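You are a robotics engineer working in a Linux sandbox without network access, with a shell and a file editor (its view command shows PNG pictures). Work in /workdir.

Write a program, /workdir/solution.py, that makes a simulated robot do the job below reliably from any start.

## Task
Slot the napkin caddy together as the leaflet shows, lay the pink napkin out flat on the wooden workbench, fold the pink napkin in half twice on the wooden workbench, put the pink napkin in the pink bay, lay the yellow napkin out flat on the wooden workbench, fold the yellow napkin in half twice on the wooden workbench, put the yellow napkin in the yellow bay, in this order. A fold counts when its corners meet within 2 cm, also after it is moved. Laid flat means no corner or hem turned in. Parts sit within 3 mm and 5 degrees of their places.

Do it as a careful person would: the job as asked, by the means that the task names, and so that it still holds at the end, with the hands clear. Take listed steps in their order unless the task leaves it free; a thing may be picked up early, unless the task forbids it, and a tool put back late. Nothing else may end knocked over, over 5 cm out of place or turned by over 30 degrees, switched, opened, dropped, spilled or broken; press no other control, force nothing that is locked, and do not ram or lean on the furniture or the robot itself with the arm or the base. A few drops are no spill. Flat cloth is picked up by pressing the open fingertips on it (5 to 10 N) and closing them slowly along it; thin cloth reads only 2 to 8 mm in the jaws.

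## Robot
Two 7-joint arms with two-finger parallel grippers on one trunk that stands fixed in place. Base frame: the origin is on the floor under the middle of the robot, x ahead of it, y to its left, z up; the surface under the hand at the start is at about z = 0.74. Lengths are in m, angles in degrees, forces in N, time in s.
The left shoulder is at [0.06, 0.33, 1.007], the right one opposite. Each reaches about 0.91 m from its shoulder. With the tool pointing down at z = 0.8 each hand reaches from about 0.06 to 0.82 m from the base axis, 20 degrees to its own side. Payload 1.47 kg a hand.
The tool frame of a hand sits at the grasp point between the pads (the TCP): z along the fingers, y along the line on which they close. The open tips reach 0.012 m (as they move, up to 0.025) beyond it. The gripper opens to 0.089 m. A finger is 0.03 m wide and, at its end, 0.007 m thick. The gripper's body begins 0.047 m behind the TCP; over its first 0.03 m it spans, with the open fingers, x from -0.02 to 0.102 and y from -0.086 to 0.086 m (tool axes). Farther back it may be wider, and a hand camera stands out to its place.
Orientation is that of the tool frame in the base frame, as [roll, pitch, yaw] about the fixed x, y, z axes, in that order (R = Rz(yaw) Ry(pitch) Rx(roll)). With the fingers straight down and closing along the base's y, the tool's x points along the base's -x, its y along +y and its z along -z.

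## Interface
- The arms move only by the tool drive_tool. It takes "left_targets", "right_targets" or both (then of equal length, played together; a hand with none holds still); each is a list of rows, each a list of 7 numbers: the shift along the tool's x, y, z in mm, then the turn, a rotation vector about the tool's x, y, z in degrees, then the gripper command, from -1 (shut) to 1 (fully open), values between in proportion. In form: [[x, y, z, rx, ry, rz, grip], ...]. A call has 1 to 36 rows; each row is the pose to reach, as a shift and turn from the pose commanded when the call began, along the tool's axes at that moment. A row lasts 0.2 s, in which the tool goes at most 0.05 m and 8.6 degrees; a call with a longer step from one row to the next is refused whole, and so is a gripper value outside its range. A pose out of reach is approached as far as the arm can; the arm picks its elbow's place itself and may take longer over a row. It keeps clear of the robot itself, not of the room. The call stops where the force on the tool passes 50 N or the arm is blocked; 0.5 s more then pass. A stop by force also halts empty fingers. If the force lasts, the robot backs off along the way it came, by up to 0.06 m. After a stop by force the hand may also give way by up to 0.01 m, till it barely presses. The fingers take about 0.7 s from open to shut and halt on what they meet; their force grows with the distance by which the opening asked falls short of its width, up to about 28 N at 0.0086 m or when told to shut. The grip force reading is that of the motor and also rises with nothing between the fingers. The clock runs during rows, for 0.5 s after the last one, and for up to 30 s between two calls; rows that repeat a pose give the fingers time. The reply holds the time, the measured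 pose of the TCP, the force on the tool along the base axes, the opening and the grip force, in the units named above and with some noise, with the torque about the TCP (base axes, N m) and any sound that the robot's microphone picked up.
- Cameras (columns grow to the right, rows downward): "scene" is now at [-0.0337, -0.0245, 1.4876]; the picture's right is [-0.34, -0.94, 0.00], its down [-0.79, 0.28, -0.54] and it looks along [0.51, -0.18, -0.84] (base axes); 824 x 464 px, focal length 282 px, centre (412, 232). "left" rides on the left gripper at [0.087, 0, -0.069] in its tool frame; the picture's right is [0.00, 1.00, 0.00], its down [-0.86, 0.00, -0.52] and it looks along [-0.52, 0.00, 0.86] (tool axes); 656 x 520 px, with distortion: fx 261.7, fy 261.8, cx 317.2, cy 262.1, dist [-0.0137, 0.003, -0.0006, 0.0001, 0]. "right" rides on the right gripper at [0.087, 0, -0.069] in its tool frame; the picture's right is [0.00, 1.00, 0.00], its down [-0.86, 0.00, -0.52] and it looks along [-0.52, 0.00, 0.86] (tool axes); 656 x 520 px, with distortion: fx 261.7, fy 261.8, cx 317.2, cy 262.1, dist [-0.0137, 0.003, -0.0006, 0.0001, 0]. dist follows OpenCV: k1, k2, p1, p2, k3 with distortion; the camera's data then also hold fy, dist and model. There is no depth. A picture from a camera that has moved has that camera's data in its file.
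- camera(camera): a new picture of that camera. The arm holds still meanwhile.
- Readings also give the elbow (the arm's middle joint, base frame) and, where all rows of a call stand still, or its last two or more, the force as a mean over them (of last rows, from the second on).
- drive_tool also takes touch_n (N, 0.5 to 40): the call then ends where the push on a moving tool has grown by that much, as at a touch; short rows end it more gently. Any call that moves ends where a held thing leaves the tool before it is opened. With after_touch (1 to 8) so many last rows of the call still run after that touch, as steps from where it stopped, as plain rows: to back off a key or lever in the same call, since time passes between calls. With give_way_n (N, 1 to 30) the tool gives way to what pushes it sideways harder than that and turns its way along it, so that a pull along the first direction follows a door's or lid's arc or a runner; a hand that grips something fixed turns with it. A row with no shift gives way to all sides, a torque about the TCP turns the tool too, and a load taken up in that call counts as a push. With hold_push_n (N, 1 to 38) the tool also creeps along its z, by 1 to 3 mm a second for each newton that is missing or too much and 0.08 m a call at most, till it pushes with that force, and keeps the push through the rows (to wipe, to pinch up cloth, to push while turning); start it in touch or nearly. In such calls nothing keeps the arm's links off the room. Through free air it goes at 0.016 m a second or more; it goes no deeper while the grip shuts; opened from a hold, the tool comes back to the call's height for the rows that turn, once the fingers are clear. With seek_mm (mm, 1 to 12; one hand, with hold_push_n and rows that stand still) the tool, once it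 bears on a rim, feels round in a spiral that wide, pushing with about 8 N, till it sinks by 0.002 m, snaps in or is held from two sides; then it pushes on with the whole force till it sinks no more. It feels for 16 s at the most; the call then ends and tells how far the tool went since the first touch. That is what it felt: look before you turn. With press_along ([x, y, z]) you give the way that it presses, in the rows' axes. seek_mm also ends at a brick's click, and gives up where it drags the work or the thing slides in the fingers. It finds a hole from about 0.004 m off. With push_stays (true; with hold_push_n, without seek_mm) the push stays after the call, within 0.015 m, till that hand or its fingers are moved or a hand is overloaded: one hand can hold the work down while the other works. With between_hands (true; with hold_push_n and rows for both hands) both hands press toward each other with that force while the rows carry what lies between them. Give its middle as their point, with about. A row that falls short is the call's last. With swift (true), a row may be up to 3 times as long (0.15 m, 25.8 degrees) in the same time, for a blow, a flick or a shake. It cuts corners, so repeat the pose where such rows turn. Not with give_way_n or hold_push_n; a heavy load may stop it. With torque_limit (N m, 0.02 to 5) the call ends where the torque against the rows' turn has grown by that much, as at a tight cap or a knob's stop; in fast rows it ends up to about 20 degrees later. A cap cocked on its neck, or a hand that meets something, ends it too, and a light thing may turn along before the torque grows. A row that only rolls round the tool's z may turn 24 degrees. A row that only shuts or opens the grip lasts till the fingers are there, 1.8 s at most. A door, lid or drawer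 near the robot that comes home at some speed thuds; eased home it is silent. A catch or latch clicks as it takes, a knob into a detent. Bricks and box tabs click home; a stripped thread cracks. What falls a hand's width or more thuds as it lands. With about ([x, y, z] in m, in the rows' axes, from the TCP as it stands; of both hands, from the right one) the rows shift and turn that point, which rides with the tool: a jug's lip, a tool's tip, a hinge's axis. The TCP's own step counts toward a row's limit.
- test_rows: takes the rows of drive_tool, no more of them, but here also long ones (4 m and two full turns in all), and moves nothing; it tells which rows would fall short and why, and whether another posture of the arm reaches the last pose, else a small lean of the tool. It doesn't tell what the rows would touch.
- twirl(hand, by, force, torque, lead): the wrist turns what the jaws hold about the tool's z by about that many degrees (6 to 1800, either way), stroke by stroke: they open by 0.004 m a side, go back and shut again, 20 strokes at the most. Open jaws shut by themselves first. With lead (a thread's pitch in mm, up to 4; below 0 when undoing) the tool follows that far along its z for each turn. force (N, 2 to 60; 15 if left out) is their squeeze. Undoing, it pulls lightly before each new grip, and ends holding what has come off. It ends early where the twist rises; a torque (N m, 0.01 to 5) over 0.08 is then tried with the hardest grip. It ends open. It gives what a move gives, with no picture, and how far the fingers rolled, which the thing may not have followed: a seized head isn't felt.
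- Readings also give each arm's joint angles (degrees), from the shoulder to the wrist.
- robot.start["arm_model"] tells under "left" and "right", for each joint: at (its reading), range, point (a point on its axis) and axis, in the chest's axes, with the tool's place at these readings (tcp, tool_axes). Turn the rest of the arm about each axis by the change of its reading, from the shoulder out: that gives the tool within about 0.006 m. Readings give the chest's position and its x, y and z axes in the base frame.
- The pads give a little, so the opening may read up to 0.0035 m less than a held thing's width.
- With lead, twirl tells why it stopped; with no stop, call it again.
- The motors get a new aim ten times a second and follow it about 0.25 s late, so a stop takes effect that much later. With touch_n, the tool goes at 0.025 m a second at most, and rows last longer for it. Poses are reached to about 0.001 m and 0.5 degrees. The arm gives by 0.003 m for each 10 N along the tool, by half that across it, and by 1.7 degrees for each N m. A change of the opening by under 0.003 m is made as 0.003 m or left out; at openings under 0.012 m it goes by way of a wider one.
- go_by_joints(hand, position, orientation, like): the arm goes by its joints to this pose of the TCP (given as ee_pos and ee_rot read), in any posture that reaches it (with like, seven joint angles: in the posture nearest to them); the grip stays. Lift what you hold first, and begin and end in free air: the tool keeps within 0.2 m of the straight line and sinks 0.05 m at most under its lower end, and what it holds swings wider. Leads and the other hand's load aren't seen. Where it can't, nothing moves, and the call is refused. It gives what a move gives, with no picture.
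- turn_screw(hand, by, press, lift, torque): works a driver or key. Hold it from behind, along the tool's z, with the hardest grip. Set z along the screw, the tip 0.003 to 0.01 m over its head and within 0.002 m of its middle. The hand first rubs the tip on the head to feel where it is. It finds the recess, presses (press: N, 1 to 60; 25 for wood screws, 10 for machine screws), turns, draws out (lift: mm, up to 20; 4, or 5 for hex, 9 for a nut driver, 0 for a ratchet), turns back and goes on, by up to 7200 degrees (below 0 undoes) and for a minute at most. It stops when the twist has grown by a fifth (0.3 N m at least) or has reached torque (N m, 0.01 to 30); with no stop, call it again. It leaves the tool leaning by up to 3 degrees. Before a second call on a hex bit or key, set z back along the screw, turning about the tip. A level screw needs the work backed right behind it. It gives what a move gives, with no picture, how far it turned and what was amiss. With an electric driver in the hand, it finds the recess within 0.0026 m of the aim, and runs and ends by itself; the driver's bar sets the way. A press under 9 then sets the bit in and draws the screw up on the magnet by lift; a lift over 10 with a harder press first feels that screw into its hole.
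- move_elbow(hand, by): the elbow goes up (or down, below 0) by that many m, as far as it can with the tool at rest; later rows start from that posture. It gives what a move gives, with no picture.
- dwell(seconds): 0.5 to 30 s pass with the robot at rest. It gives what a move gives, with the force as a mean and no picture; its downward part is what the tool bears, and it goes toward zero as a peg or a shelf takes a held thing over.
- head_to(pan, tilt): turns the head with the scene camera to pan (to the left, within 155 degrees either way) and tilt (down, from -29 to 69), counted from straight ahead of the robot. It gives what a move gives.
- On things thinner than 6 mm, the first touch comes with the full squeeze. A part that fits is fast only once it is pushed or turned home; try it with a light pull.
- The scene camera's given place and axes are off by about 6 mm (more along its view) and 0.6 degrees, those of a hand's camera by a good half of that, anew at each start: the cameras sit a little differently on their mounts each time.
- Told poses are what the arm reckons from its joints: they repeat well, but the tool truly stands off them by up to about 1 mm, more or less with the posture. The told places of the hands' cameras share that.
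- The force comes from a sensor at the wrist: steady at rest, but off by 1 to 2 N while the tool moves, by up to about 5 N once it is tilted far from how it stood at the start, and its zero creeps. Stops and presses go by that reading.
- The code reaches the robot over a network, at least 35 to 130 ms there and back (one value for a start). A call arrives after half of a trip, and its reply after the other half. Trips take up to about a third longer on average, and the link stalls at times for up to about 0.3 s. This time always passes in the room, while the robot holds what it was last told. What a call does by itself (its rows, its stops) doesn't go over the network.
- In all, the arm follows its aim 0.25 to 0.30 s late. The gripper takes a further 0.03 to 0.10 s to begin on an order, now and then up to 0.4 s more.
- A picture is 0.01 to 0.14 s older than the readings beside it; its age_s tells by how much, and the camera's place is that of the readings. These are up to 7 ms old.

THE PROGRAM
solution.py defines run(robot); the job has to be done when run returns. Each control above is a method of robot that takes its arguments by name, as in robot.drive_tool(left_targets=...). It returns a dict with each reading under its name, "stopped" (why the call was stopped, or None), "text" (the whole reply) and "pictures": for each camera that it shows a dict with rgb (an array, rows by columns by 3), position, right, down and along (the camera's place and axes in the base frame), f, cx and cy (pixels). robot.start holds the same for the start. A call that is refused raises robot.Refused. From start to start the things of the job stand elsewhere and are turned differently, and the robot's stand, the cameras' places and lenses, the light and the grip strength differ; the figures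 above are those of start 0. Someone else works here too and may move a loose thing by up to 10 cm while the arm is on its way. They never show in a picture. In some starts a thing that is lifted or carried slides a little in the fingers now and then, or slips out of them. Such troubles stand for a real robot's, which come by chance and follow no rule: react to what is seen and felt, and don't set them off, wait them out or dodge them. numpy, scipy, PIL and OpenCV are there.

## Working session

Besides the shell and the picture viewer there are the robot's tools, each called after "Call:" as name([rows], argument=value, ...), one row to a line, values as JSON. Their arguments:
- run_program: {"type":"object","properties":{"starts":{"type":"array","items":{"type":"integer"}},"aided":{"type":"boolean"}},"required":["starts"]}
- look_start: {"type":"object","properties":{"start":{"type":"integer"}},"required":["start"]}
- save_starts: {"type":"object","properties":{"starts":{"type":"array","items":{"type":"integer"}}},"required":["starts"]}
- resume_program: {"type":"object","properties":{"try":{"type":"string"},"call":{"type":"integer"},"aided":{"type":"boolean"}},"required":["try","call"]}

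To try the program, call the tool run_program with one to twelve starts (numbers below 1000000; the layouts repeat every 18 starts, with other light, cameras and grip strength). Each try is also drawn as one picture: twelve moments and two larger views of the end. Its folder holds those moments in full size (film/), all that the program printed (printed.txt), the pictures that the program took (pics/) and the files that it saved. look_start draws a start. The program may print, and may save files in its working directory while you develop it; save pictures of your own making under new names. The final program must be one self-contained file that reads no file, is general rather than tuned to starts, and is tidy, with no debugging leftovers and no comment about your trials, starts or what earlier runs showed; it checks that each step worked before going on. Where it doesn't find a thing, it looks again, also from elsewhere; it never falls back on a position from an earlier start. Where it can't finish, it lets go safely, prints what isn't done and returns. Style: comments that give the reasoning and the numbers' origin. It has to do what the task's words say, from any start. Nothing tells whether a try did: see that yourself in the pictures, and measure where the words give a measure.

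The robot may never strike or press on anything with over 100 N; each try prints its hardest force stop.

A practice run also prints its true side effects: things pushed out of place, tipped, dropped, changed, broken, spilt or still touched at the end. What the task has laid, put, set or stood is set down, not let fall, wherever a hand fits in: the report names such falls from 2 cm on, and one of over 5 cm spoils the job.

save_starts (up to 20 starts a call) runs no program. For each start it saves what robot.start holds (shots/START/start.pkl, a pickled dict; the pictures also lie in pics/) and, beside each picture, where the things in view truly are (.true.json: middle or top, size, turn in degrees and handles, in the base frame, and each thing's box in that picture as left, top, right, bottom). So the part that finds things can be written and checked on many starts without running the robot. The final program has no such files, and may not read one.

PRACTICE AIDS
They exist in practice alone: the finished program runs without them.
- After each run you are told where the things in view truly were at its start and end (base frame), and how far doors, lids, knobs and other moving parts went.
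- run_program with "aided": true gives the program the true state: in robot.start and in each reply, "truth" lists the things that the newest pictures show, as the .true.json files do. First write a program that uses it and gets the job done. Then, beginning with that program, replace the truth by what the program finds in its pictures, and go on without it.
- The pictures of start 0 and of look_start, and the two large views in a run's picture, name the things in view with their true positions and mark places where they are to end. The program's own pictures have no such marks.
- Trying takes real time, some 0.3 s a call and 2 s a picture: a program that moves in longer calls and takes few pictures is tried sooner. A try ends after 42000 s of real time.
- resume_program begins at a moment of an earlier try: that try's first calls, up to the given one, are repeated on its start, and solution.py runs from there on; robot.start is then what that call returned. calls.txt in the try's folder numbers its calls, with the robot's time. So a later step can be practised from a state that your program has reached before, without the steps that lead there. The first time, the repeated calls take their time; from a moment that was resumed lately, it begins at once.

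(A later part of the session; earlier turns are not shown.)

```bash
cd /workdir; cat dev/p7_flatten.py
```

```text
CLOTH_Z = BENCH + 0.002
PRESSED_Z = BENCH + TIP_REACH + 0.001       # the TCP while the fingertips stand on the cloth
PINCH_GAP = 0.03            # narrower jaws slip off the hem instead of buckling it
LIP = 0.0127                # a pinch leaves the hem creased this far in
# What shut jaws read: empty under 0.3 mm, on one layer of cloth 1.4 to 1.7, on two 1.9 to 2.5, on four about 3.1.
HOLDS = 0.0007
ONE_LAYER, TWO_LAYERS, FOUR_LAYERS = (HOLDS, 0.0018), (HOLDS, 0.0032), (0.0026, 0.0039)


class Spoilt(Failed):
    """A step went wrong in a way that laying the napkin out anew can mend."""


def tip_reach(gap):
    """How far the fingertips stand out beyond the TCP, measured by touching the bench."""
    return np.interp(gap, (0, 0.02, 0.04, 0.06, FULL_GAP), (0.0247, 0.0257, 0.0242, 0.0214, 0.0122))


def tip_pose(xy, z, yaw, pitch=0.0, roll=0.0, gap=0.0):
    """The pose that brings the point between the fingertips, not the TCP, to a place."""
    q = pose(xy, z, yaw, pitch, roll, gap)
    q[:3] -= TIP_REACH * tool_axes(q)[:, 2]
    return q


def lean_toward(way, yaw, degrees):
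    """The roll that points the fingers a little along a level way that runs with the closing line."""
    return degrees * np.sign(direction(yaw - 90) @ way)


def off_caddy(worker, places, half=(0.19, 0.1)):
    return (np.abs((places - worker.caddy.xy) @ worker.caddy.axes[:2, :2]) > half).any(-1)


def workable(worker, hand, q):
    """In reach, with the fingers beside the caddy. The gripper's body, which spans 0.102 to the camera's
    side and begins 0.07 above the tips, clears the sides, but not the end boards' arches or the divider."""
    turn = turn_z(q[3])[:2, :2].T
    fingers = q[:2] + box(0, 0, 0.02, 0.03) @ turn
    body = q[:2] + np.mgrid[-0.115:0.04:0.015, -0.06:0.07:0.015].reshape(2, -1).T @ turn
    clear = off_caddy(worker, fingers).all() and all(off_caddy(worker, body, half).all() for half in ((0.18, 0.065), (0.015, 0.1)))
    camera = q[:2] - CAMERA_IN_TOOL[0] * direction(q[3])
    crossed = np.linalg.norm([q[:2], camera] - SHOULDER[other(hand)], axis=1).min() < 0.175      # the robot would keep it off
    return reachable(hand, q, -0.01) and not crossed and (q[2] > 0.87 or clear)


class Space:
    """A stretch of bare bench: the x of the bench's near edge and of the stretch's far end,
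    the y of its middle and of the bench's left edge."""

    def __init__(self, near, end, y, left):
        self.near, self.end, self.y, self.left = near, end, y, left
        self.other_napkin = np.inf          # the x at which it begins
        # A hem that is let go ends up to 0.035 beyond the jaws.
        self.release = min(near + NAPKIN - 0.015, end - 0.04)
        self.middle = np.array([self.release + 0.035 - NAPKIN / 2, y])

    def on_bench(self, place, margin):
        return place[0] > self.near + margin and place[1] < self.left - margin


def abreast(middle, z, width, yaws, turn=0.0):
    """Both hands side by side, the left one on the left; turned as a pair by an angle."""
    return {h: pose(middle + side * width / 2 * direction(90 + turn), z, yaws[h] + turn, 0, 0, 0) for h, side in zip(HANDS, (1, -1))}


CAMERAS_OUTWARD = {"left": 270.0, "right": -270.0}


def survey(worker):
    """Finds the bench's edges and the deepest stretch in front of the trays that both hands can work on."""
    for shift in (0, 0.1, -0.1):
        find_caddy(worker)
        xy = np.array([0.4, worker.caddy.xy[1] + 0.36])
        top = TopView(worker.look("left", xy + [0, shift], 0.5, 180), xy + [0, shift], np.array([0.3, 0.48]), BENCH, 0.002)
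        near, left = bench_edge(top, np.array([-1, 0])), bench_edge(top, np.array([0, 1]))
        log('EDGES', near, left)
        if near is None or left is None:
            continue
        near, left = near[0][0], left[0][1]
        xs, ys = top.grid[..., 0], top.grid[..., 1]
        floors = ndimage.binary_opening(colour_masks(top.rgb, top.wood)["grey"] & top.seen, iterations=3)
        floors &= (xs > near + 0.02) & (ys < left - 0.02)
        blocked = ndimage.binary_dilation(floors, iterations=7) | ~off_caddy(worker, top.grid)    # rims and what they hide
        options = []
        for y in np.arange(xy[1] - 0.04, left - NAPKIN / 2 - 0.02, 0.01):
            space = Space(near, xs[blocked & (np.abs(ys - y) < NAPKIN / 2 + 0.015)].min(initial=near + 0.35), y, left)
            stages = [abreast(np.array([x, y]), z, 0.22, CAMERAS_OUTWARD)
                      for x, z in ((near - 0.03, 0.93), (near + 0.035, PRESSED_Z), (near + NAPKIN, PRESSED_Z))]
            if space.end > near + NAPKIN - 0.005 and all(workable(worker, h, stage[h]) for stage in stages for h in HANDS):
                options.append((min(space.end, near + 0.3) - 0.05 * abs(y - xy[1]), len(options), space))
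        if options:
            log('SPACE', vars(max(options)[2]))
            return max(options)[2]
    raise Failed("no room was found on the bench to spread a napkin")


def napkin_in(worker, view, colour, space, centre, half, cell=0.001, least=0.005):
    def allowed(top):           # the bays have the napkins' colours, and so has the leaflet, which stands 0.56 back
        return off_caddy(worker, top.grid) & (top.grid[..., 0] < space.near + 0.55)
    return napkin_outline(view, colour, centre, half, CLOTH_Z, allowed, cell, least)


def napkin_places(worker, colour, space):
    """Where a napkin may be: where it was left, else as the head sees it, else as the hands see it from high up."""
    if colour in worker.last_seen:
        yield worker.last_seen[colour]
    worker.park(*HANDS)
    lookouts = (("left", (0.4, space.left - 0.2)), ("left", (0.65, space.left - 0.2)), ("right", (0.45, -0.25)))
    for view in itertools.chain([worker.view("scene")], (worker.look(h, xy, 0.5, wound(h, xy, 180)) for h, xy in lookouts)):
        outline = napkin_in(worker, view, colour, space, BENCH_MIDDLE, BENCH_HALF + [0.05, 0.1], 0.003)
        if outline is not None:
            yield outline.middle


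def see_napkin(worker, colour, space, height=0.4):
    """A napkin's whole outline, from straight above."""
    for xy in napkin_places(worker, colour, space):
        for extra in (0, 0.04, 0.1):
            hand = "left" if xy[1] > -0.25 else "right"
            outline = napkin_in(worker, worker.look(hand, xy, height + extra, wound(hand, xy, 180)), colour, space, xy, 0.3)
            if outline is None:
                break
            xy = worker.last_seen[colour] = outline.middle
            if outline.whole:
                state(colour, 'seen area %.3f' % (outline.area / NAPKIN ** 2))
                return outline
    raise Failed("the " + colour + " napkin was not found on the bench")


def slide(worker, hand, start, to, by=0.0):
    """Presses on the cloth and takes it along, also turning: it slips on the bench long before it does under the tips."""
    worker.park(other(hand))
    worker.travel({hand: pose(start, 0.81, *start[3:])})
    push = worker.push([hand], 5)
    worker.go(hand, pose(z=BENCH + 0.0035 + tip_reach(start[6])), step=0.02)
    worker.go(hand, *[pose()] * 6, pose(to, yaw=start[3] + by), hold_push_n=push, step=0.03, turn=6)
    worker.go(hand, pose(z=0.86))


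def drag(worker, space, outline, way, by):
    """Slides a crumpled napkin by a shift, with the shut fingertips on its farthest part along a way."""
    inner = outline.top.grid[ndimage.binary_erosion(outline.mask, iterations=14)]
    for place in inner[np.argsort(-inner @ way)][::200]:
        goal = np.clip(place + by, [space.near + 0.03, -np.inf], [np.inf, space.left - 0.03])
        for hand in sorted(HANDS, key=lambda h: np.linalg.norm(SHOULDER[h] - place)):
            start = pose(place, PRESSED_Z, wound(hand, place, 180, 180), 0, 0, 0)
            if space.on_bench(place, 0.02) and workable(worker, hand, start) and workable(worker, hand, pose(goal, *start[2:])):
                log('DRAG', hand, place, by)
                slide(worker, hand, start, goal)
                return outline.middle + goal - place
    raise Failed("no hand reaches a napkin")


def clear_space(worker, colour, later, space):
    """Slides the napkin whose turn is still to come behind the stretch where the other will be spread.
    If the two are crumpled up against each other, that other one is drawn away first."""
    for attempt in range(6):
        behind = see_napkin(worker, later, space)
        outline = napkin_in(worker, behind.top.view, colour, space, behind.middle, 0.3, least=0.001)
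        lacking = space.release + 0.04 - behind.points[:, 0].min()
        if lacking < 0 and not behind.touches(outline):
            return
        if behind.touches(outline) and attempt % 3 < 2:
            outline = see_napkin(worker, colour, space)
            if outline.area < 0.6 * NAPKIN ** 2:
                way = unit(unit(outline.middle - behind.middle) + 3 * (space.middle - outline.middle))
                worker.last_seen[colour] = drag(worker, space, outline, way, 0.07 * way)
                continue
        worker.last_seen[later] = drag(worker, space, behind, np.array([-1, 0]), np.array([max(lacking, 0) + 0.035, 0]))


def see_alone(worker, colour, later, space):
    """A napkin's outline, with the other one out of its way."""
    for cleared in (False, True):
        outline = see_napkin(worker, colour, space)
        behind = later and napkin_in(worker, outline.top.view, later, space, outline.middle, 0.3, least=0.001)
        space.other_napkin = behind.points[:, 0].min() if behind else np.inf
        if cleared or not (outline.touches(behind, 0.006) or space.other_napkin < space.release + 0.03):
            return outline
        clear_space(worker, colour, later, space)


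def pinch(worker, spots, span=PINCH_GAP, floor=BENCH):
    """Each hand takes a loop of cloth at its {hand: (place on the edge, outward normal, yaw)}. The outer
    finger starts beside the cloth and sweeps in while the inner one stays, so that nothing is dragged.
    The hand leans so that the outer tip is the lower one; level, it may skim over the hem. The jaws
    close in small steps, since the push is not kept up while they move."""
    empty = sorted(spots, key=lambda h: h in worker.parked)
    for wide, lean, push in ((span, 2, 10), (span + 0.012, 0, 12)):
        starts = {}
        for h in empty:
            place, out, yaw = spots[h]
            starts[h] = tip_pose(place - (wide / 2 - 0.002) * out, floor + 0.035, yaw, 0, lean_toward(-out, yaw, lean), wide)
        worker.travel(starts)
        push = worker.push(empty, push)
        worker.move({h: [pose(z=floor + 0.003 + tip_reach(wide))] for h in empty}, step=0.02)
        gaps = [wide, wide, *np.linspace(wide, 0.013, 6)[1:], 0, 0]
        worker.move({h: [pose(starts[h][:2] - (wide - g) / 2 * spots[h][1], gap=g) for g in gaps] for h in empty}, hold_push_n=push)
        worker.move({h: [pose(z=floor + 0.045, roll=0), pose()] for h in empty})
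        log('PINCH', lean, [worker.opening(h) for h in spots])
        empty = [h for h in empty if worker.opening(h) < HOLDS]
        if not empty:
            return True
    return False


def holding(worker, hands, layers=(HOLDS, np.inf)):
    return all(layers[0] < worker.opening(h) < layers[1] for h in hands)


def let_go(worker, hands):
    worker.still({h: [0.045] for h in hands})
    worker.move({h: [pose(z=max(worker.aim[h][2], 0.88))] for h in hands})


def corner_score(corner, leg=None):
    """1 for a right angle whose legs run as hems do, at 45 degrees to the dots; less for other bends."""
    sharp = np.clip((135 - corner["angle"]) / 35, 0, 1)
    hems = np.exp(-(np.array(corner["skew"]) / 16) ** 2)
    return sharp * (0.2 + 0.4 * (hems.mean() if leg is None else hems[leg]) + 0.4 * hems.prod() * (corner["angle"] > 65))


def lay_by_corner(worker, colour, space, outline, inset, chance):
    """Hangs the napkin by its likeliest corner, so that it falls open, and draws it out along the bench."""
    options = []
    for corner, hand, flip in itertools.product(outline.corners(), HANDS, (90, -90)):
        yaw = wound(hand, corner["tip"], heading(corner["out"]) + flip)
        turn = wrap(-90 - heading(corner["out"]))
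        end = pose(space.middle + [0.01, -0.13], 0.785, yaw + turn, 0, 0, 0)
        begin = pose(end[:2] + [0, 0.4], 1.12, yaw + turn, 0, 0, 0)     # the diagonal is 0.36 long
        poses = pose(corner["tip"], PRESSED_Z, yaw, 0, 0, 0), begin, end
        if space.on_bench(corner["tip"], 0.008) and all(workable(worker, hand, q) for q in poses):
            score = corner_score(corner) + 4 * np.linalg.norm(corner["tip"] - outline.middle) - abs(turn) / 500
            options.append((score + 2 * chance(), len(options), hand, corner, yaw, begin, end))
    if not options:
        way = space.middle - outline.middle
        worker.last_seen[colour] = drag(worker, space, outline, way, way + np.clip([chance(), chance()], -0.03, 0.03))
        return
    _, _, hand, corner, yaw, begin, end = max(options)
    log('ONE', inset, hand, corner['tip'], corner['angle'], corner['skew'], yaw, end[3] - yaw)
    worker.park(other(hand))
    if pinch(worker, {hand: (corner["tip"] - inset * corner["out"], corner["out"], yaw)}, 0.036):
        def on_way(share, z):
            return pose(begin[:2] + share * (end[:2] - begin[:2]), z)
        worker.go(hand, pose(outline.middle, 0.97), pose(z=1.12), begin, step=0.045)
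        worker.go(hand, on_way(0.3, 1.06), on_way(0.55, 0.96), on_way(0.8, 0.85), end, step=0.04)
        worker.last_seen[colour] = space.middle
    let_go(worker, [hand])


def spot_beside(outline, index, way, inset):
    """The first place along the edge from a corner where the inner finger would stand on the cloth."""
    for along in range(16, 70, 3):
        place, normal = outline.hem(index + way * along, 11)
        place = place - inset * normal
        finger = place - (PINCH_GAP + 0.001) * normal + np.linspace(-0.012, 0.012, 7)[:, None] * [-normal[1], normal[0]]
        if outline.top.sample(outline.mask, finger).mean() > 0.7:
            break
    return place, normal


def hands_apart(poses):
    """True if neither the grippers with their cameras nor a gripper and the other arm come too close."""
    share = np.linspace(0, 1, 12)[:, None]
    body = {h: q[:2] - 0.087 * share * direction(q[3]) for h, q in poses.items()}
    arm = {h: SHOULDER[h] + share * (q[:2] - SHOULDER[h]) for h, q in poses.items()}
    return all(cKDTree(body[h]).query(body[other(h)])[0].min() > 0.1 and cKDTree(arm[h]).query(poses[other(h)][:2])[0] > 0.125
               for h in HANDS)


def lane(space, width):
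    """The y along which two hands lay a napkin. The left one has no room to spare toward its shoulder."""
    return space.y - max(width - 0.22, 0) / 2


class Pair:
    """A way for both hands to take two places of the outline and to bring them abreast."""

    def __init__(self, ends, flips):
        self.turn, self.width = wrap(heading(ends[0][0] - ends[1][0]) - 90), np.linalg.norm(ends[0][0] - ends[1][0])
        self.spots = {h: (*end, wound(h, end[0], heading(end[1]) + flip)) for h, end, flip in zip(HANDS, ends, flips)}
        self.yaws = {h: spot[2] - self.turn - wrap(spot[2] - self.turn - 90, 180) for h, spot in self.spots.items()}
        self.turns_over = (ends[0][1] + ends[1][1]) @ direction(self.turn) < 0
        cameras_inward = (wrap(self.yaws["left"]) > 0) + (wrap(self.yaws["right"]) < 0)
        self.cost = abs(self.turn) / 300 + 0.1 * cameras_inward

    def possible(self, worker, space):
        y = lane(space, self.width)
        stages = [{h: pose(place, PRESSED_Z, yaw, 0, 0, 0) for h, (place, _, yaw) in self.spots.items()},
                  abreast(np.array([space.near - 0.03, y]), 0.93, self.width, self.yaws),
                  abreast(np.array([space.release, y]), 0.79, self.width, self.yaws)]
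        return abs(self.turn) < 125 and all(hands_apart(s) and all(workable(worker, h, s[h]) for h in HANDS) for s in stages)


def likely_hems(outline):
    """Stretches of the outline as (first index, last index, score): 2.6 for a whole hem between two corners."""
    corners = outline.corners()
    for a, b in itertools.permutations(corners, 2):
        length = np.linalg.norm(a["tip"] - b["tip"])
        yield a["index"], b["index"], corner_score(a, 1) + corner_score(b, 0) + 0.6 * np.exp(-((length - 0.245) / 0.02) ** 2)
    for corner in corners:          # the hem's other corner may be hidden
        yield corner["index"], corner["index"] + 225, corner_score(corner, 1)
        yield corner["index"] - 225, corner["index"], corner_score(corner, 0)


def best_pair(worker, outline, space, inset, stale, chance):
    """The stretch of outline that is most like a hem: its score and the Pair that takes it. A pinch leaves a
    ridge, and turning the napkin over makes that a lip by which the hem can be folded; so a whole hem is
    rather laid that way. So is a doubled napkin, that its open side may get its turn. If the last lay is
    stale, the same edge is not laid the same way again."""
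    options = []
    for first, last, score in likely_hems(outline):
        length = np.linalg.norm(outline.run(first, first + 1) - outline.run(last, last + 1))
        way_round = 0.001 * ((last - first) % len(outline.points))
        ends = spot_beside(outline, first, 1, inset), spot_beside(outline, last, -1, inset)
        if not 0.15 < length < 0.32 or way_round > 1.3 * length or not all(space.on_bench(p + 0.006 * n, 0.003) for p, n in ends):
            continue
        score -= way_round / length - 1
        luck = chance()
        for order, flips in itertools.product((ends, ends[::-1]), itertools.product((90, -90), repeat=2)):
            pair = Pair(order, flips)
            if not (stale and not pair.turns_over and abs(pair.turn) < 45) and pair.possible(worker, space):
                liking = pair.turns_over * (0.9 if score > 2.1 else 0.6 if inset else -0.5)
                # A hem that is nearly in place is taken as it lies: turned, it would bring old creases to the sides.
                cost = pair.cost + (score > 2.1) * abs(pair.turn) / 200
                options.append((score + liking - cost + luck, len(options), score, pair))
    return max(options)[2:] if options else (0, None)


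def lay_by_pair(worker, colour, space, outline, pair):
    """Hangs the napkin between both hands in front of the bench and draws it in over the edge, which
    sweeps the lower hem out. Lowered onto the bench instead, that hem would roll under.
    Returns whether both hands kept their hold."""
    def follow(stages, **options):
        worker.move({h: [stage[h] for stage in stages] for h in HANDS}, **options)

    log('TWO', 'FLIP' if pair.turns_over else 'STRAIGHT', pair.spots, pair.yaws, pair.turn)
    if pinch(worker, pair.spots):
        left, right = (worker.aim[h][:2] for h in HANDS)
        width, yaws, turn = np.linalg.norm(left - right) - 0.004, pair.yaws, pair.turn
        over = np.array([space.near + 0.1, lane(space, width)])
        follow([abreast(((left + right) / 2 + outline.middle) / 2, 0.88, width, yaws, turn)]
               + [abreast(outline.middle + t * (over - outline.middle), 1.05, width, yaws, turn * (1 - t))
                  for t in np.linspace(0, 1, int(abs(turn) / 15) + 2)], step=0.045)
        # Taut at 2 N, then 5 mm of slack.
        follow([abreast(over, 1.05, max(width, 0.26), yaws)], step=0.004, touch_n=2)
        width = worker.at("left")[1] - worker.at("right")[1] - 0.005
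        log('WIDTH', width, [worker.opening(h) for h in HANDS])
        front = space.near - 0.03 if holding(worker, HANDS) else space.near + 0.03
        path = ((front, 1.05), (front, 1.05), (front, 0.93), (space.near + 0.03, 0.86), (space.near + 0.12, 0.80), (space.release, 0.79))
        follow([abreast(np.array([x, lane(space, width)]), z, width, yaws) for x, z in path], step=0.03)
        worker.last_seen[colour] = space.middle
        # One layer in the jaws is a lip that was creased the other way before. Let go like that it would lie
        # flat, so it is bent inward beyond its yield (55 degrees), and then stands like a fresh one.
        bent = {h: tip_pose(worker.aim[h][:2] + [0.006, 0], BENCH + 0.004, yaws[h], 0, lipbend() * direction(yaws[h] - 90)[0])
                for h in HANDS if pair.turns_over and holding(worker, [h], ONE_LAYER)}
        if bent:
            log('NOTE bend', lipbend(), *bent)
            worker.move({h: [q, q, q, worker.aim[h]] for h, q in bent.items()}, step=0.02)
    held = holding(worker, HANDS)
    let_go(worker, HANDS)
    return held


def iron(worker, place, out):
    """Strokes the hem at a place outward: one fingertip holds the cloth 44 mm inside it, and the other,
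    which bears less, pushes over what stands up."""
    inner = place - 0.044 * out
    # Reaching across gets the arms in each other's way, but close to its shoulder the left one folds up tight and may stick.
    tight = np.linalg.norm(place - SHOULDER["left"]) < 0.2 and place[1] < 0.22
    for hand in HANDS[::-1] if tight else HANDS if place[1] < 0.27 else ["left"]:
        yaws = sorted((wound(hand, inner, heading(out) + side) for side in (90, -90)), key=lambda y: abs(y - worker.aim[hand][3]))
        for yaw in yaws:
            start = tip_pose(inner, 0.78, yaw, 0, lean_toward(out, yaw, 1.5))
            stroke = [pose(start[:2] + gap / 2 * out, BENCH + 0.003 + tip_reach(gap), *start[3:6], gap)
                      for gap in (0, 0, 0, *np.linspace(0.013, 0.06, 6))]
            if workable(worker, hand, stroke[0]) and workable(worker, hand, stroke[-1]):
                worker.park(other(hand))
                worker.travel({hand: start})
                push = worker.push([hand], 4)
                worker.go(hand, stroke[0], step=0.02)
                worker.go(hand, *stroke[1:], hold_push_n=push)
                worker.go(hand, pose(z=TRAVEL_Z))
                log('IRON', hand, place, out)
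                return
    log('NOIRON', place, out)


def strokes(square, again):
    """Where to iron, as (place on the cloth, way outward). At first both ways at each corner, where the jaws
    have left creases; if that was not enough, wherever the napkin is still short."""
    axes = square.ahead, square.left
    if again:
        lines = [(axis, aside) for axis in (0, 1) for aside in (-0.11, -0.055, 0, 0.055, 0.11) if square.span(axis, aside) < NAPKIN - 0.006]
    else:
        lines = itertools.product((0, 1), (-0.11, 0.11))
    return [(square.middle + aside * axes[1 - axis], way * axes[axis]) for axis, aside in lines for way in (-1, 1)]


def square_up(worker, colour, space, square, by):
    """Slides an open napkin away from the robot by a length and turns it square. Returns its new outline."""
    start = pose(square.middle, 0, wound("left", square.middle, square.yaw, 180), 0, 0, FULL_GAP)
    slide(worker, "left", start, square.middle + [by, 0], -square.yaw)
    log('NOTE squared', round(by, 3))
    return see_napkin(worker, colour, space)


def smooth_out(worker, colour, space, outline, far_hem):
    """Irons a napkin that lies open. Returns its Rectangle if it then is a full square whose far corners
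    are at least so far apart, else None."""
    square = Rectangle(outline, 0)
    for again in (False, True):
        if not square.fits(NAPKIN, 0.03, 0.01, 0.03):
            break
        # The fingers need 0.033 beyond the far hem's crease, and both hands work best square to the robot.
        crowded = square.middle[0] + square.size[0] / 2 - again * LIP + 0.033 - min(space.end, space.other_napkin)
        if crowded > 0.004 or abs(square.yaw) > 8:
            outline = square_up(worker, colour, space, square, -max(crowded, 0))
            square = Rectangle(outline, 0)
        for start, out in strokes(square, again):
            iron(worker, outline.leaves(start, out), out)
        outline = see_napkin(worker, colour, space)
        square = Rectangle(outline, 0)
        # A hem or corner that is turned in takes a whole lip's width, 12 mm, off the outline.
        if square.fits(NAPKIN, 0.008, 0.006, 0.008):
            return square if np.linalg.norm(square.tips[0] - square.tips[1]) > far_hem else None
    return None


def lay_flat(worker, colour, later, space, doubled, dice):
    """Lays the napkin out again and again, each time by the best corners that show, till it is a full
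    square. Returns its Rectangle; the far hem is then left with a low lip that points outward."""
    laid, by_corner, stuck, area = None, False, int(doubled), 0
    for attempt in range(20):
        outline = see_alone(worker, colour, later, space)
        if laid is not None and laid.turns_over and not stuck and Rectangle(outline, 0).fits(NAPKIN, 0.03, 0.01, 0.03):
            # A far corner that is tucked under hardly dents the outline, but shortens its hem by 7 mm or more.
            square = smooth_out(worker, colour, space, outline, NAPKIN - (0.007 if attempt < 10 else 0.011))
            if square:
                return square
            outline = see_alone(worker, colour, later, space)
        # A finger has to stand between the near hem and the bench's edge.
        if outline.area > 0.9 * NAPKIN ** 2 and outline.points[:, 0].min() < space.near + 0.011:
            square = Rectangle(outline, 0)
            outline = square_up(worker, colour, space, square, space.near + 0.018 - square.middle[0] - square.points[:, 0].min())
        # A napkin that stays small is doubled along the edge taken. A pinch inside the edge gets the top layer alone.
        before, area = area, outline.area / NAPKIN ** 2
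        gained = area > before + 0.05
        stuck = 0 if area > 0.7 or by_corner or (laid and gained) else stuck + bool(laid)
        inset = 0.015 * bool(stuck)

        def chance():               # grows, so that a grip that keeps failing is not chosen for ever
            return dice.normal(0, 0.04 + 0.015 * attempt)
        score, pair = best_pair(worker, outline, space, inset, area > 0.9 or (laid and not gained), chance)
        log('PAIR', score, stuck)
        by_corner = pair is None or stuck > 2 or score < (0.3 if by_corner else 2.0 if area < 0.42 else 0.9)
        if by_corner:
            lay_by_corner(worker, colour, space, outline, inset, chance)
        laid = pair if not by_corner and lay_by_pair(worker, colour, space, outline, pair) else None
    raise Failed("the " + colour + " napkin could not be laid flat")
```

```bash
cd /workdir; cat dev/p8_fold.py dev/p9_run.py
```

```text
HALF = NAPKIN / 2
# The way of a hem that is folded over: angle about the fold, share of the full radius, share of the hand's
# turn. It keeps inside the circle, since a taut flap would drag the lower half along.
ARC = ((10, 1, 0.05), (30, 0.97, 0.15), (55, 0.93, 0.3), (90, 0.85, 0.55), (120, 0.85, 0.8), (145, 0.9, 1), (160, 0.93, 1))
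FACE_TILT = 70              # fingers this far from upright take an overhang by its faces
STAGGER = 0.007             # half of what the top layer creeps toward the hems on the way into the bay
LAYER_EDGE = 0.028          # see corner_shade
EDGE_GAP = 0.004            # between the lower fingertip and the bench's edge


def fold_path(axis, radius, out, yaw, rolls, miss, drop):
    """Takes fingertips from one side of a fold's axis to the other. They end above the mirror place, shifted by miss."""
    path = [tip_pose(axis + radius * k * np.cos(np.radians(angle)) * out + miss * angle / 180, CLOTH_Z + radius * k * np.sin(np.radians(angle)),
                     yaw, 0, rolls[0] + share * (rolls[1] - rolls[0])) for angle, k, share in ARC]
    return path + [tip_pose(axis - radius * out + miss, CLOTH_Z + drop, yaw, 0, rolls[1])]


def corner_shade(outline, folded, side=1):
    """The steepest change of brightness, per mm, from 15 to 45 mm inside a near corner (side 1: the right
    one). Smooth cloth stays under 2 %; the edge of a layer that falls short or is turned up makes 3 to 6 %."""
    light = ndimage.gaussian_filter(np.log(outline.top.rgb.sum(2) + 1.0), 0.5)
    undotted = ndimage.grey_opening(light, footprint=cv2.getStructuringElement(cv2.MORPH_ELLIPSE, (7, 7)))
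    slope = ndimage.gaussian_gradient_magnitude(undotted, 1.2) * (ndimage.distance_transform_edt(outline.mask) > 5)
    depths = np.mgrid[16:45, 10:45].reshape(2, -1).T / 1000
    return np.sort(outline.top.sample(slope, folded.middle + (depths - folded.size / 2) @ [folded.ahead, side * folded.left]))[-25]


def first_fold(worker, colour, space, square, fussy):
    """Folds the far half toward the robot. The jaws close on the hem's lip from both sides without pressing on
    the bench, and carrying it over bends the lip back straight; a pinch would leave a crease that props
    the corners apart. Returns the strip's Rectangle."""
    ahead, left, crease = square.ahead, square.left, HALF - LIP
    # Cloth shears easily, so a napkin often lies as a slight rhombus. Steering the hem makes up for half of
    # that; more would twist it, since the fold line turns along.
    aside = np.clip(0.25 * square.tips[:, 1] @ [-1, -1, 1, 1] - 0.0008, -0.004, 0.004)
    axes = abreast(square.middle + 0.001 * ahead, 0.80, NAPKIN - 0.04, CAMERAS_OUTWARD, square.yaw)
    worker.travel({h: pose(q[:2] + (crease + 0.003) * ahead, *q[2:6], PINCH_GAP) for h, q in axes.items()})
    low = BENCH + 0.0025 + tip_reach(PINCH_GAP)
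    worker.move({h: [pose(z=low + 0.0035), pose(z=low), pose()] for h in HANDS}, step=0.02)
    worker.move({h: [pose(q[:2] + crease * ahead, gap=0)] for h, q in axes.items()})
    log('LIP', [worker.opening(h) for h in HANDS], 'aside', aside)
    if not holding(worker, HANDS, ONE_LAYER):
        let_go(worker, HANDS)
        raise Spoilt("the hem of the " + colour + " napkin could not be gripped")
    worker.move({h: fold_path(q[:2], crease, ahead, q[3], (0, 0), 0.002 * ahead + aside * left, 0.01) for h, q in axes.items()}, step=0.02)
    let_go(worker, HANDS)
    worker.last_seen[colour] = square.middle - HALF / 2 * ahead
    outline = see_napkin(worker, colour, space, 0.3)
    strip = Rectangle(outline, square.yaw)
    # Corners that miss each other by 12 mm make the strip 6 mm too wide at that end.
    even = strip.fits([HALF, NAPKIN], 0.012, 0.01, 0.012) and np.abs(strip.end_spans(0) - 0.1265).max() < 0.0065
    log('NOTE shade1', [round(1000 * corner_shade(outline, strip, side)) for side in (-1, 1)], even)
    if not even or (fussy and max(corner_shade(outline, strip, side) for side in (-1, 1)) > LAYER_EDGE):
        raise Spoilt("the first fold of the " + colour + " napkin is uneven")
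    return strip


def overhang(worker, colour, space, folded, turn, over):
    """Turns a folded napkin and slides it till it stands out over the bench's left edge. Returns the place
    just off that edge which is on the napkin's middle line, and the napkin's Rectangle."""
    size = folded.size[::-1] if turn else folded.size
    point, out = np.array([0, space.left]), np.array([0, 1.0])
    x = max(space.near + 0.11, 0.33)            # the arm folds no closer
    for attempt in range(5):
        by = heading(out) - 90 + turn - folded.yaw
        goal = crossing(point + (over - size[1] / 2) * out, direction(heading(out) - 90), np.array([x, 0]), np.array([0, 1]))
        if attempt and abs(by) < 2 and abs((goal - folded.middle) @ out) < 0.003:
            return folded.middle + (EDGE_GAP - (folded.middle - point) @ out) * folded.left, folded
        # The tips stand along a strip; on a square they end up along the edge, well inside it.
        yaw = wound("left", goal, folded.yaw + by / 2 + 90 * (size[1] < 0.2 and not turn), 180) - by / 2
        slide(worker, "left", pose(folded.middle, 0, yaw, 0, 0, FULL_GAP), goal, by)
        worker.last_seen[colour], turn = goal, 0
        outline = see_napkin(worker, colour, space, 0.3)
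        folded = Rectangle(outline, heading(out) - 90)
        if not folded.fits(size, [0.01, 0.025], 0.01, 0.018):
            break
        # What stands out droops and looks short, so the other end tells where the napkin lies.
        folded.middle, folded.size[1] = folded.middle + (size[1] - folded.size[1]) / 2 * folded.left, size[1]
        point, out = bench_edge(outline.top, np.array([0, 1])) or (point, out)
        space.left = point[1]
        log('EDGE', point, out, 'over', (folded.middle - point) @ out + size[1] / 2)
    raise Spoilt("the folded " + colour + " napkin could not be slid to the bench's edge")


def face_grip(worker, place, out, layers):
    """The left hand takes all layers of an overhang: the lower finger comes in 30 mm low, rises till it
    bears the cloth, and stays there while the upper one shuts. Returns the yaw, or None if the jaws read amiss."""
    yaw = wound("left", place, heading(out) + 90)
    across = np.array([*(-np.cos(np.radians(FACE_TILT)) * out), np.sin(np.radians(FACE_TILT))])

    def lower_tip(back, below, gap):
        middle = np.array([*(place + back * out), BENCH + 0.001 - below]) + gap / 2 * across
        return tip_pose(middle, middle[2], yaw, 0, -FACE_TILT, gap)

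    outside = lower_tip(0.05, 0.03, 0.06)
    worker.park("right")
    worker.travel({"left": pose(outside, 0.9, *outside[3:])})
    worker.go("left", outside, lower_tip(0.02, 0.03, 0.06), step=0.03)
    if not worker.go("left", lower_tip(0, 0.03, 0.06), lower_tip(0, 0, 0.06), step=0.005, touch_n=8):
        worker.go("left", *(lower_tip(0, 0, gap) for gap in (0.045, 0.03, 0.014, 0, 0)))
        log('FACE', worker.opening('left'))
        if holding(worker, ["left"], layers):
            return yaw
        worker.go("left", *(lower_tip(0, 0, gap) for gap in (0.014, 0.03)))
    worker.shift("left", [*(0.05 * out), 0], step=0.02)
    worker.go("left", pose(z=0.9))
    return None


def take_overhang(worker, colour, space, folded, turn, over, aside, layers):
    """Slides a folded napkin over the edge and grips it there, so far beside its middle toward the robot.
    Returns the gripped place, the hand's yaw and the napkin's Rectangle."""
    for attempt in range(3):
        place, folded = overhang(worker, colour, space, folded, turn * (attempt == 0), over + 0.003 * attempt)
        place = place - aside * folded.ahead
        yaw = face_grip(worker, place, folded.left, layers)
        if yaw is not None:
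            return place, yaw, folded
    raise Spoilt("the " + colour + " napkin could not be gripped at the bench's edge")


def second_fold(worker, colour, space, strip, fussy):
    """Folds the strip's left half onto its right half. A pinch from above would miss the lower layer,
    so the end is taken by its faces at the bench's edge. Returns the square's Rectangle."""
    place, yaw, strip = take_overhang(worker, colour, space, strip, 0, 0.022, 0, TWO_LAYERS)
    ahead, out, end_roll = strip.ahead, strip.left, 40
    *arc, end = fold_path(strip.middle, (place - strip.middle) @ out, out, yaw, (-FACE_TILT, end_roll), 0.005 * out + STAGGER * ahead, 0.014)
    worker.go("left", *arc, step=0.02, turn=6)
    worker.go("left", end, step=0.01)
    # The lower finger keeps its height while the jaws open, then slips out from under the hem.
    rise = np.sin(np.radians(end_roll)) / 2
    worker.go("left", *(pose(end[:2] - back * out, end[2] + gap * rise + up, gap=gap)
                        for gap, back, up in ((0.014, 0, 0), (0.03, 0, 0), (0.03, 0.02, 0.005), (0.03, 0.04, 0.085))), step=0.01)
    worker.last_seen[colour] = strip.middle - HALF / 2 * out
    outline = see_napkin(worker, colour, space, 0.3)
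    square = Rectangle(outline, strip.yaw)
    # Layers that miss each other widen the square, or notch its corner.
    size = HALF + np.array([STAGGER, 0])
    even = square.fits(size, 0.012, 0.006, 0.012) and all(square.end_spans(axis).max() < size[axis] + 0.0065 for axis in (0, 1))
    log('NOTE shade', round(1000 * corner_shade(outline, square)), even)
    if not even or (fussy and corner_shade(outline, square) > LAYER_EDGE):
        raise Spoilt("the second fold of the " + colour + " napkin is uneven")
    return square


def hand_over(worker, depth):
    """Passes the napkin from the left hand to the right one, which alone reaches the bays. It hangs as a
    diamond with its corners on top; each hand comes in square to one of the two upper sides."""
    corner = np.array([0.42, max(0.05, worker.caddy.xy[1] + 0.25), 1.0])
    down_left, down_right = unit([0, 1, -1]), unit([0, -1, -1])

    def hold(hand, left, right, gap):
        tips = corner + left * down_left + right * down_right
        return tip_pose(tips, tips[2], CAMERAS_OUTWARD[hand], -45, 0, gap)

    peek(worker, 'lifted', 'left')
    worker.go("left", hold("left", 0.02, depth, 0), step=0.03)
    if not holding(worker, ["left"]):
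        return False
    worker.travel({"right": hold("right", -0.05, 0.058, 0.07)})
    worker.go("right", hold("right", 0.018, 0.058, 0.07), step=0.02)
    peek(worker, 'around', 'right')
    worker.still({"right": [0, 0]})
    peek(worker, 'shut', 'right')
    log('OVER', [worker.opening(h) for h in HANDS])
    # Fewer than four layers within 18 mm of the edge mean that the corners do not meet.
    passed = worker.opening("right") > FOUR_LAYERS[0]
    giver, way = ("left", down_right) if passed else ("right", down_left)
    worker.still({giver: [0.04]})
    worker.shift(giver, -0.06 * way)
    peek(worker, 'lgone', 'right')
    if passed:
        worker.go("right", tip_pose(corner[:2] + [0, -0.11], 0.98, CAMERAS_OUTWARD["right"]), step=0.025)
    worker.park(giver)
    peek(worker, 'upright', 'right')
    return passed and holding(worker, ["right"])


def bay_of(caddy, colour):
    """A bay's middle, and the way from the divider to it."""
    away = caddy.axes[:2, 0] * (1 if colour == "yellow" else -1)
    return caddy.xy + BAY_X * away, away


def bay_path(caddy, colour):
    """The way of drawing a hanging napkin in over one side of its bay that strains the wrist least, or None.
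    The camera stays off the divider, and the fingers point back at the napkin, as they did when they took it."""
    middle, away = bay_of(caddy, colour)
    middle = middle - 0.006 * away          # the napkin is held that far beside its middle
    options = []
    for side, winding in itertools.product((90, -90), (0, -360)):
        yaw = heading(-away) + winding
        ahead = direction(yaw + side)
        path = [tip_pose(middle + along * ahead, z, yaw, 0, lean_toward(-ahead, yaw, tilt)) for along, z, tilt in (
            (-0.16, 0.98, 0), (-0.16, 0.9, 0), (-0.12, 0.86, 0), (-0.07, 0.82, 8), (-0.01, 0.79, 16), (0.038, 0.768, 16))]
        if all(reach_left("right", q) > 0.005 and room_left("right", q) > 0.005 for q in path):
            strain = max(150, *(abs(q[3] - wrist_middle("right", q)) for q in path))
            options.append((strain + 100 * (side > 0), len(options), path))
    return min(options)[2] if options else None


def lay_in_bay(worker, colour):
    """Looks at the caddy on the way, then lays down what the right hand holds. Returns whether it could."""
    path = bay_path(worker.caddy, colour)
    if path:
        worker.go("right", tip_pose((worker.caddy.xy + path[0][:2]) / 2, 0.99, path[0][3]), pose(), pose(), step=0.025)
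        worker.caddy = base_in(worker.view("right"), worker.caddy) or worker.caddy
        peek(worker, 'turned', 'right')
        path = bay_path(worker.caddy, colour)
        log('BAY', worker.caddy.origin, worker.caddy.yaw, path and path[-1])
    if not path or not holding(worker, ["right"]):
        return False
    worker.go("right", *path, step=0.025)
    peek(worker, 'laid', 'right')
    worker.go("right", pose(gap=0.014), pose(gap=0.028), pose(z=0.88), step=0.02)
    peek(worker, 'up', 'right')
    return True


def dotted(top):
    """Where a top view shows the napkins' dots: small spots that are at least 8 % paler than the cloth round them."""
    pale = ndimage.gaussian_filter(paleness(top.rgb), 1)
    labels, _ = ndimage.label(ndimage.white_tophat(pale, size=7) > 0.08)
    sizes = np.bincount(labels.ravel())
    near = ndimage.distance_transform_edt(~((sizes > 4) & (sizes < 60))[labels]) < 8
    return ndimage.distance_transform_edt(near) > 6


def napkin_in_bay(worker, colour, height):
    """The outline of what lies in a bay, or None. Only the dots tell it from the floor."""
    middle, _ = bay_of(worker.caddy, colour)
    view = worker.look("right", middle, height, wound("right", middle, worker.caddy.yaw + 90, 180))
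    state(colour, 'INBAY')
    return napkin_outline(view, colour, middle, 0.13, BASE_Z + 0.007, dotted, least=0.002)


def put_in_bay(worker, colour, space, square):
    """Takes the folded napkin by all four layers close to its corners, so that they stay together, and lays
    it in its bay. If it does not lie there as a square, it is taken out again."""
    over = 0.019
    place, yaw, square = take_overhang(worker, colour, space, square, -90, over, HALF / 2 - 0.02, FOUR_LAYERS)
    peek(worker, 'face', 'left')
    # Bending the gripped corner up past its yield creases all layers alike; in the bay they then point down together.
    worker.go("left", *(tip_pose(place - back * square.left, z, yaw, 0, roll) for back, z, roll in (
        (0, 0.752, -60), (0.006, 0.749, -20), (0.008, 0.748, 5), (0.03, 0.8, 0), (0.08, 0.88, 0))), step=0.022)
    if hand_over(worker, over - EDGE_GAP) and lay_in_bay(worker, colour):
        middle, away = bay_of(worker.caddy, colour)
        for height in (0.3, 0.24):
            outline = napkin_in_bay(worker, colour, height)
            if outline and np.linalg.norm(outline.middle - middle) < 0.025 and Rectangle(outline, worker.caddy.yaw).fits(HALF, 0.016, 0.02, 0.025):
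                return
        if outline:
            yaw = wound("right", middle, heading(-away))
            across = direction(yaw + 90)
            pinch(worker, {"right": (middle + (np.clip((outline.middle - middle) @ across, -0.02, 0.02) + 0.02) * across, across, yaw)}, 0.04, BASE_Z + 0.006)
    set_down(worker, colour, space)
    raise Spoilt("the " + colour + " napkin did not get into its bay folded")


def set_down(worker, colour, space):
    """Whatever cloth a hand still holds is laid on the bare bench; it may hang 0.27 below the fingertips."""
    for hand in HANDS:
        if worker.gap[hand] == 0 and holding(worker, [hand]):
            place = space.middle - [0, 0.07 * (hand == "right")]
            worker.park(other(hand))
            worker.go(hand, pose(z=1.1), pose(place - [0.04, 0], 1.08, CAMERAS_OUTWARD[hand], 0, 0), pose(place + [0.04, 0], 0.785), step=0.03)
            worker.last_seen[colour] = place
            let_go(worker, [hand])


def stow_napkin(worker, colour, later):
    """One napkin's three steps. After a step that went wrong it is laid out anew."""
    dice = np.random.default_rng(0)
    space = survey(worker)
    if later:
        clear_space(worker, colour, later, space)
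    for attempt in range(10):
        try:
            square = lay_flat(worker, colour, later, space, attempt > 0, dice)
            state(colour, 'FLAT')
            # The test by shade is dropped in the end, in case it is a shadow that keeps failing it.
            strip = first_fold(worker, colour, space, square, fussy=attempt < 6)
            state(colour, 'FOLD1')
            square = second_fold(worker, colour, space, strip, fussy=attempt < 6)
            state(colour, 'FOLD2')
            put_in_bay(worker, colour, space, square)
            return
        except Spoilt as trouble:
            log('SPOILT', trouble)
            reason = str(trouble)
    raise Failed(reason)


def run(robot):
    worker = Worker(robot)
    jobs = [("slot the caddy together", assemble, ()),
            ("lay out, fold and put away the pink napkin", stow_napkin, ("pink", "yellow")),
            ("lay out, fold and put away the yellow napkin", stow_napkin, ("yellow", None))]
    for done, (_, job, arguments) in enumerate(jobs):
        try:
            job(worker, *arguments)
        except (Failed, robot.Refused) as trouble:      # each step puts down what it holds before it gives up
            log('FAILED', trouble)
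            print("Not done: %s (%s)." % ("; ".join(name for name, _, _ in jobs[done:]), trouble))
            break
    worker.park(*HANDS)
```

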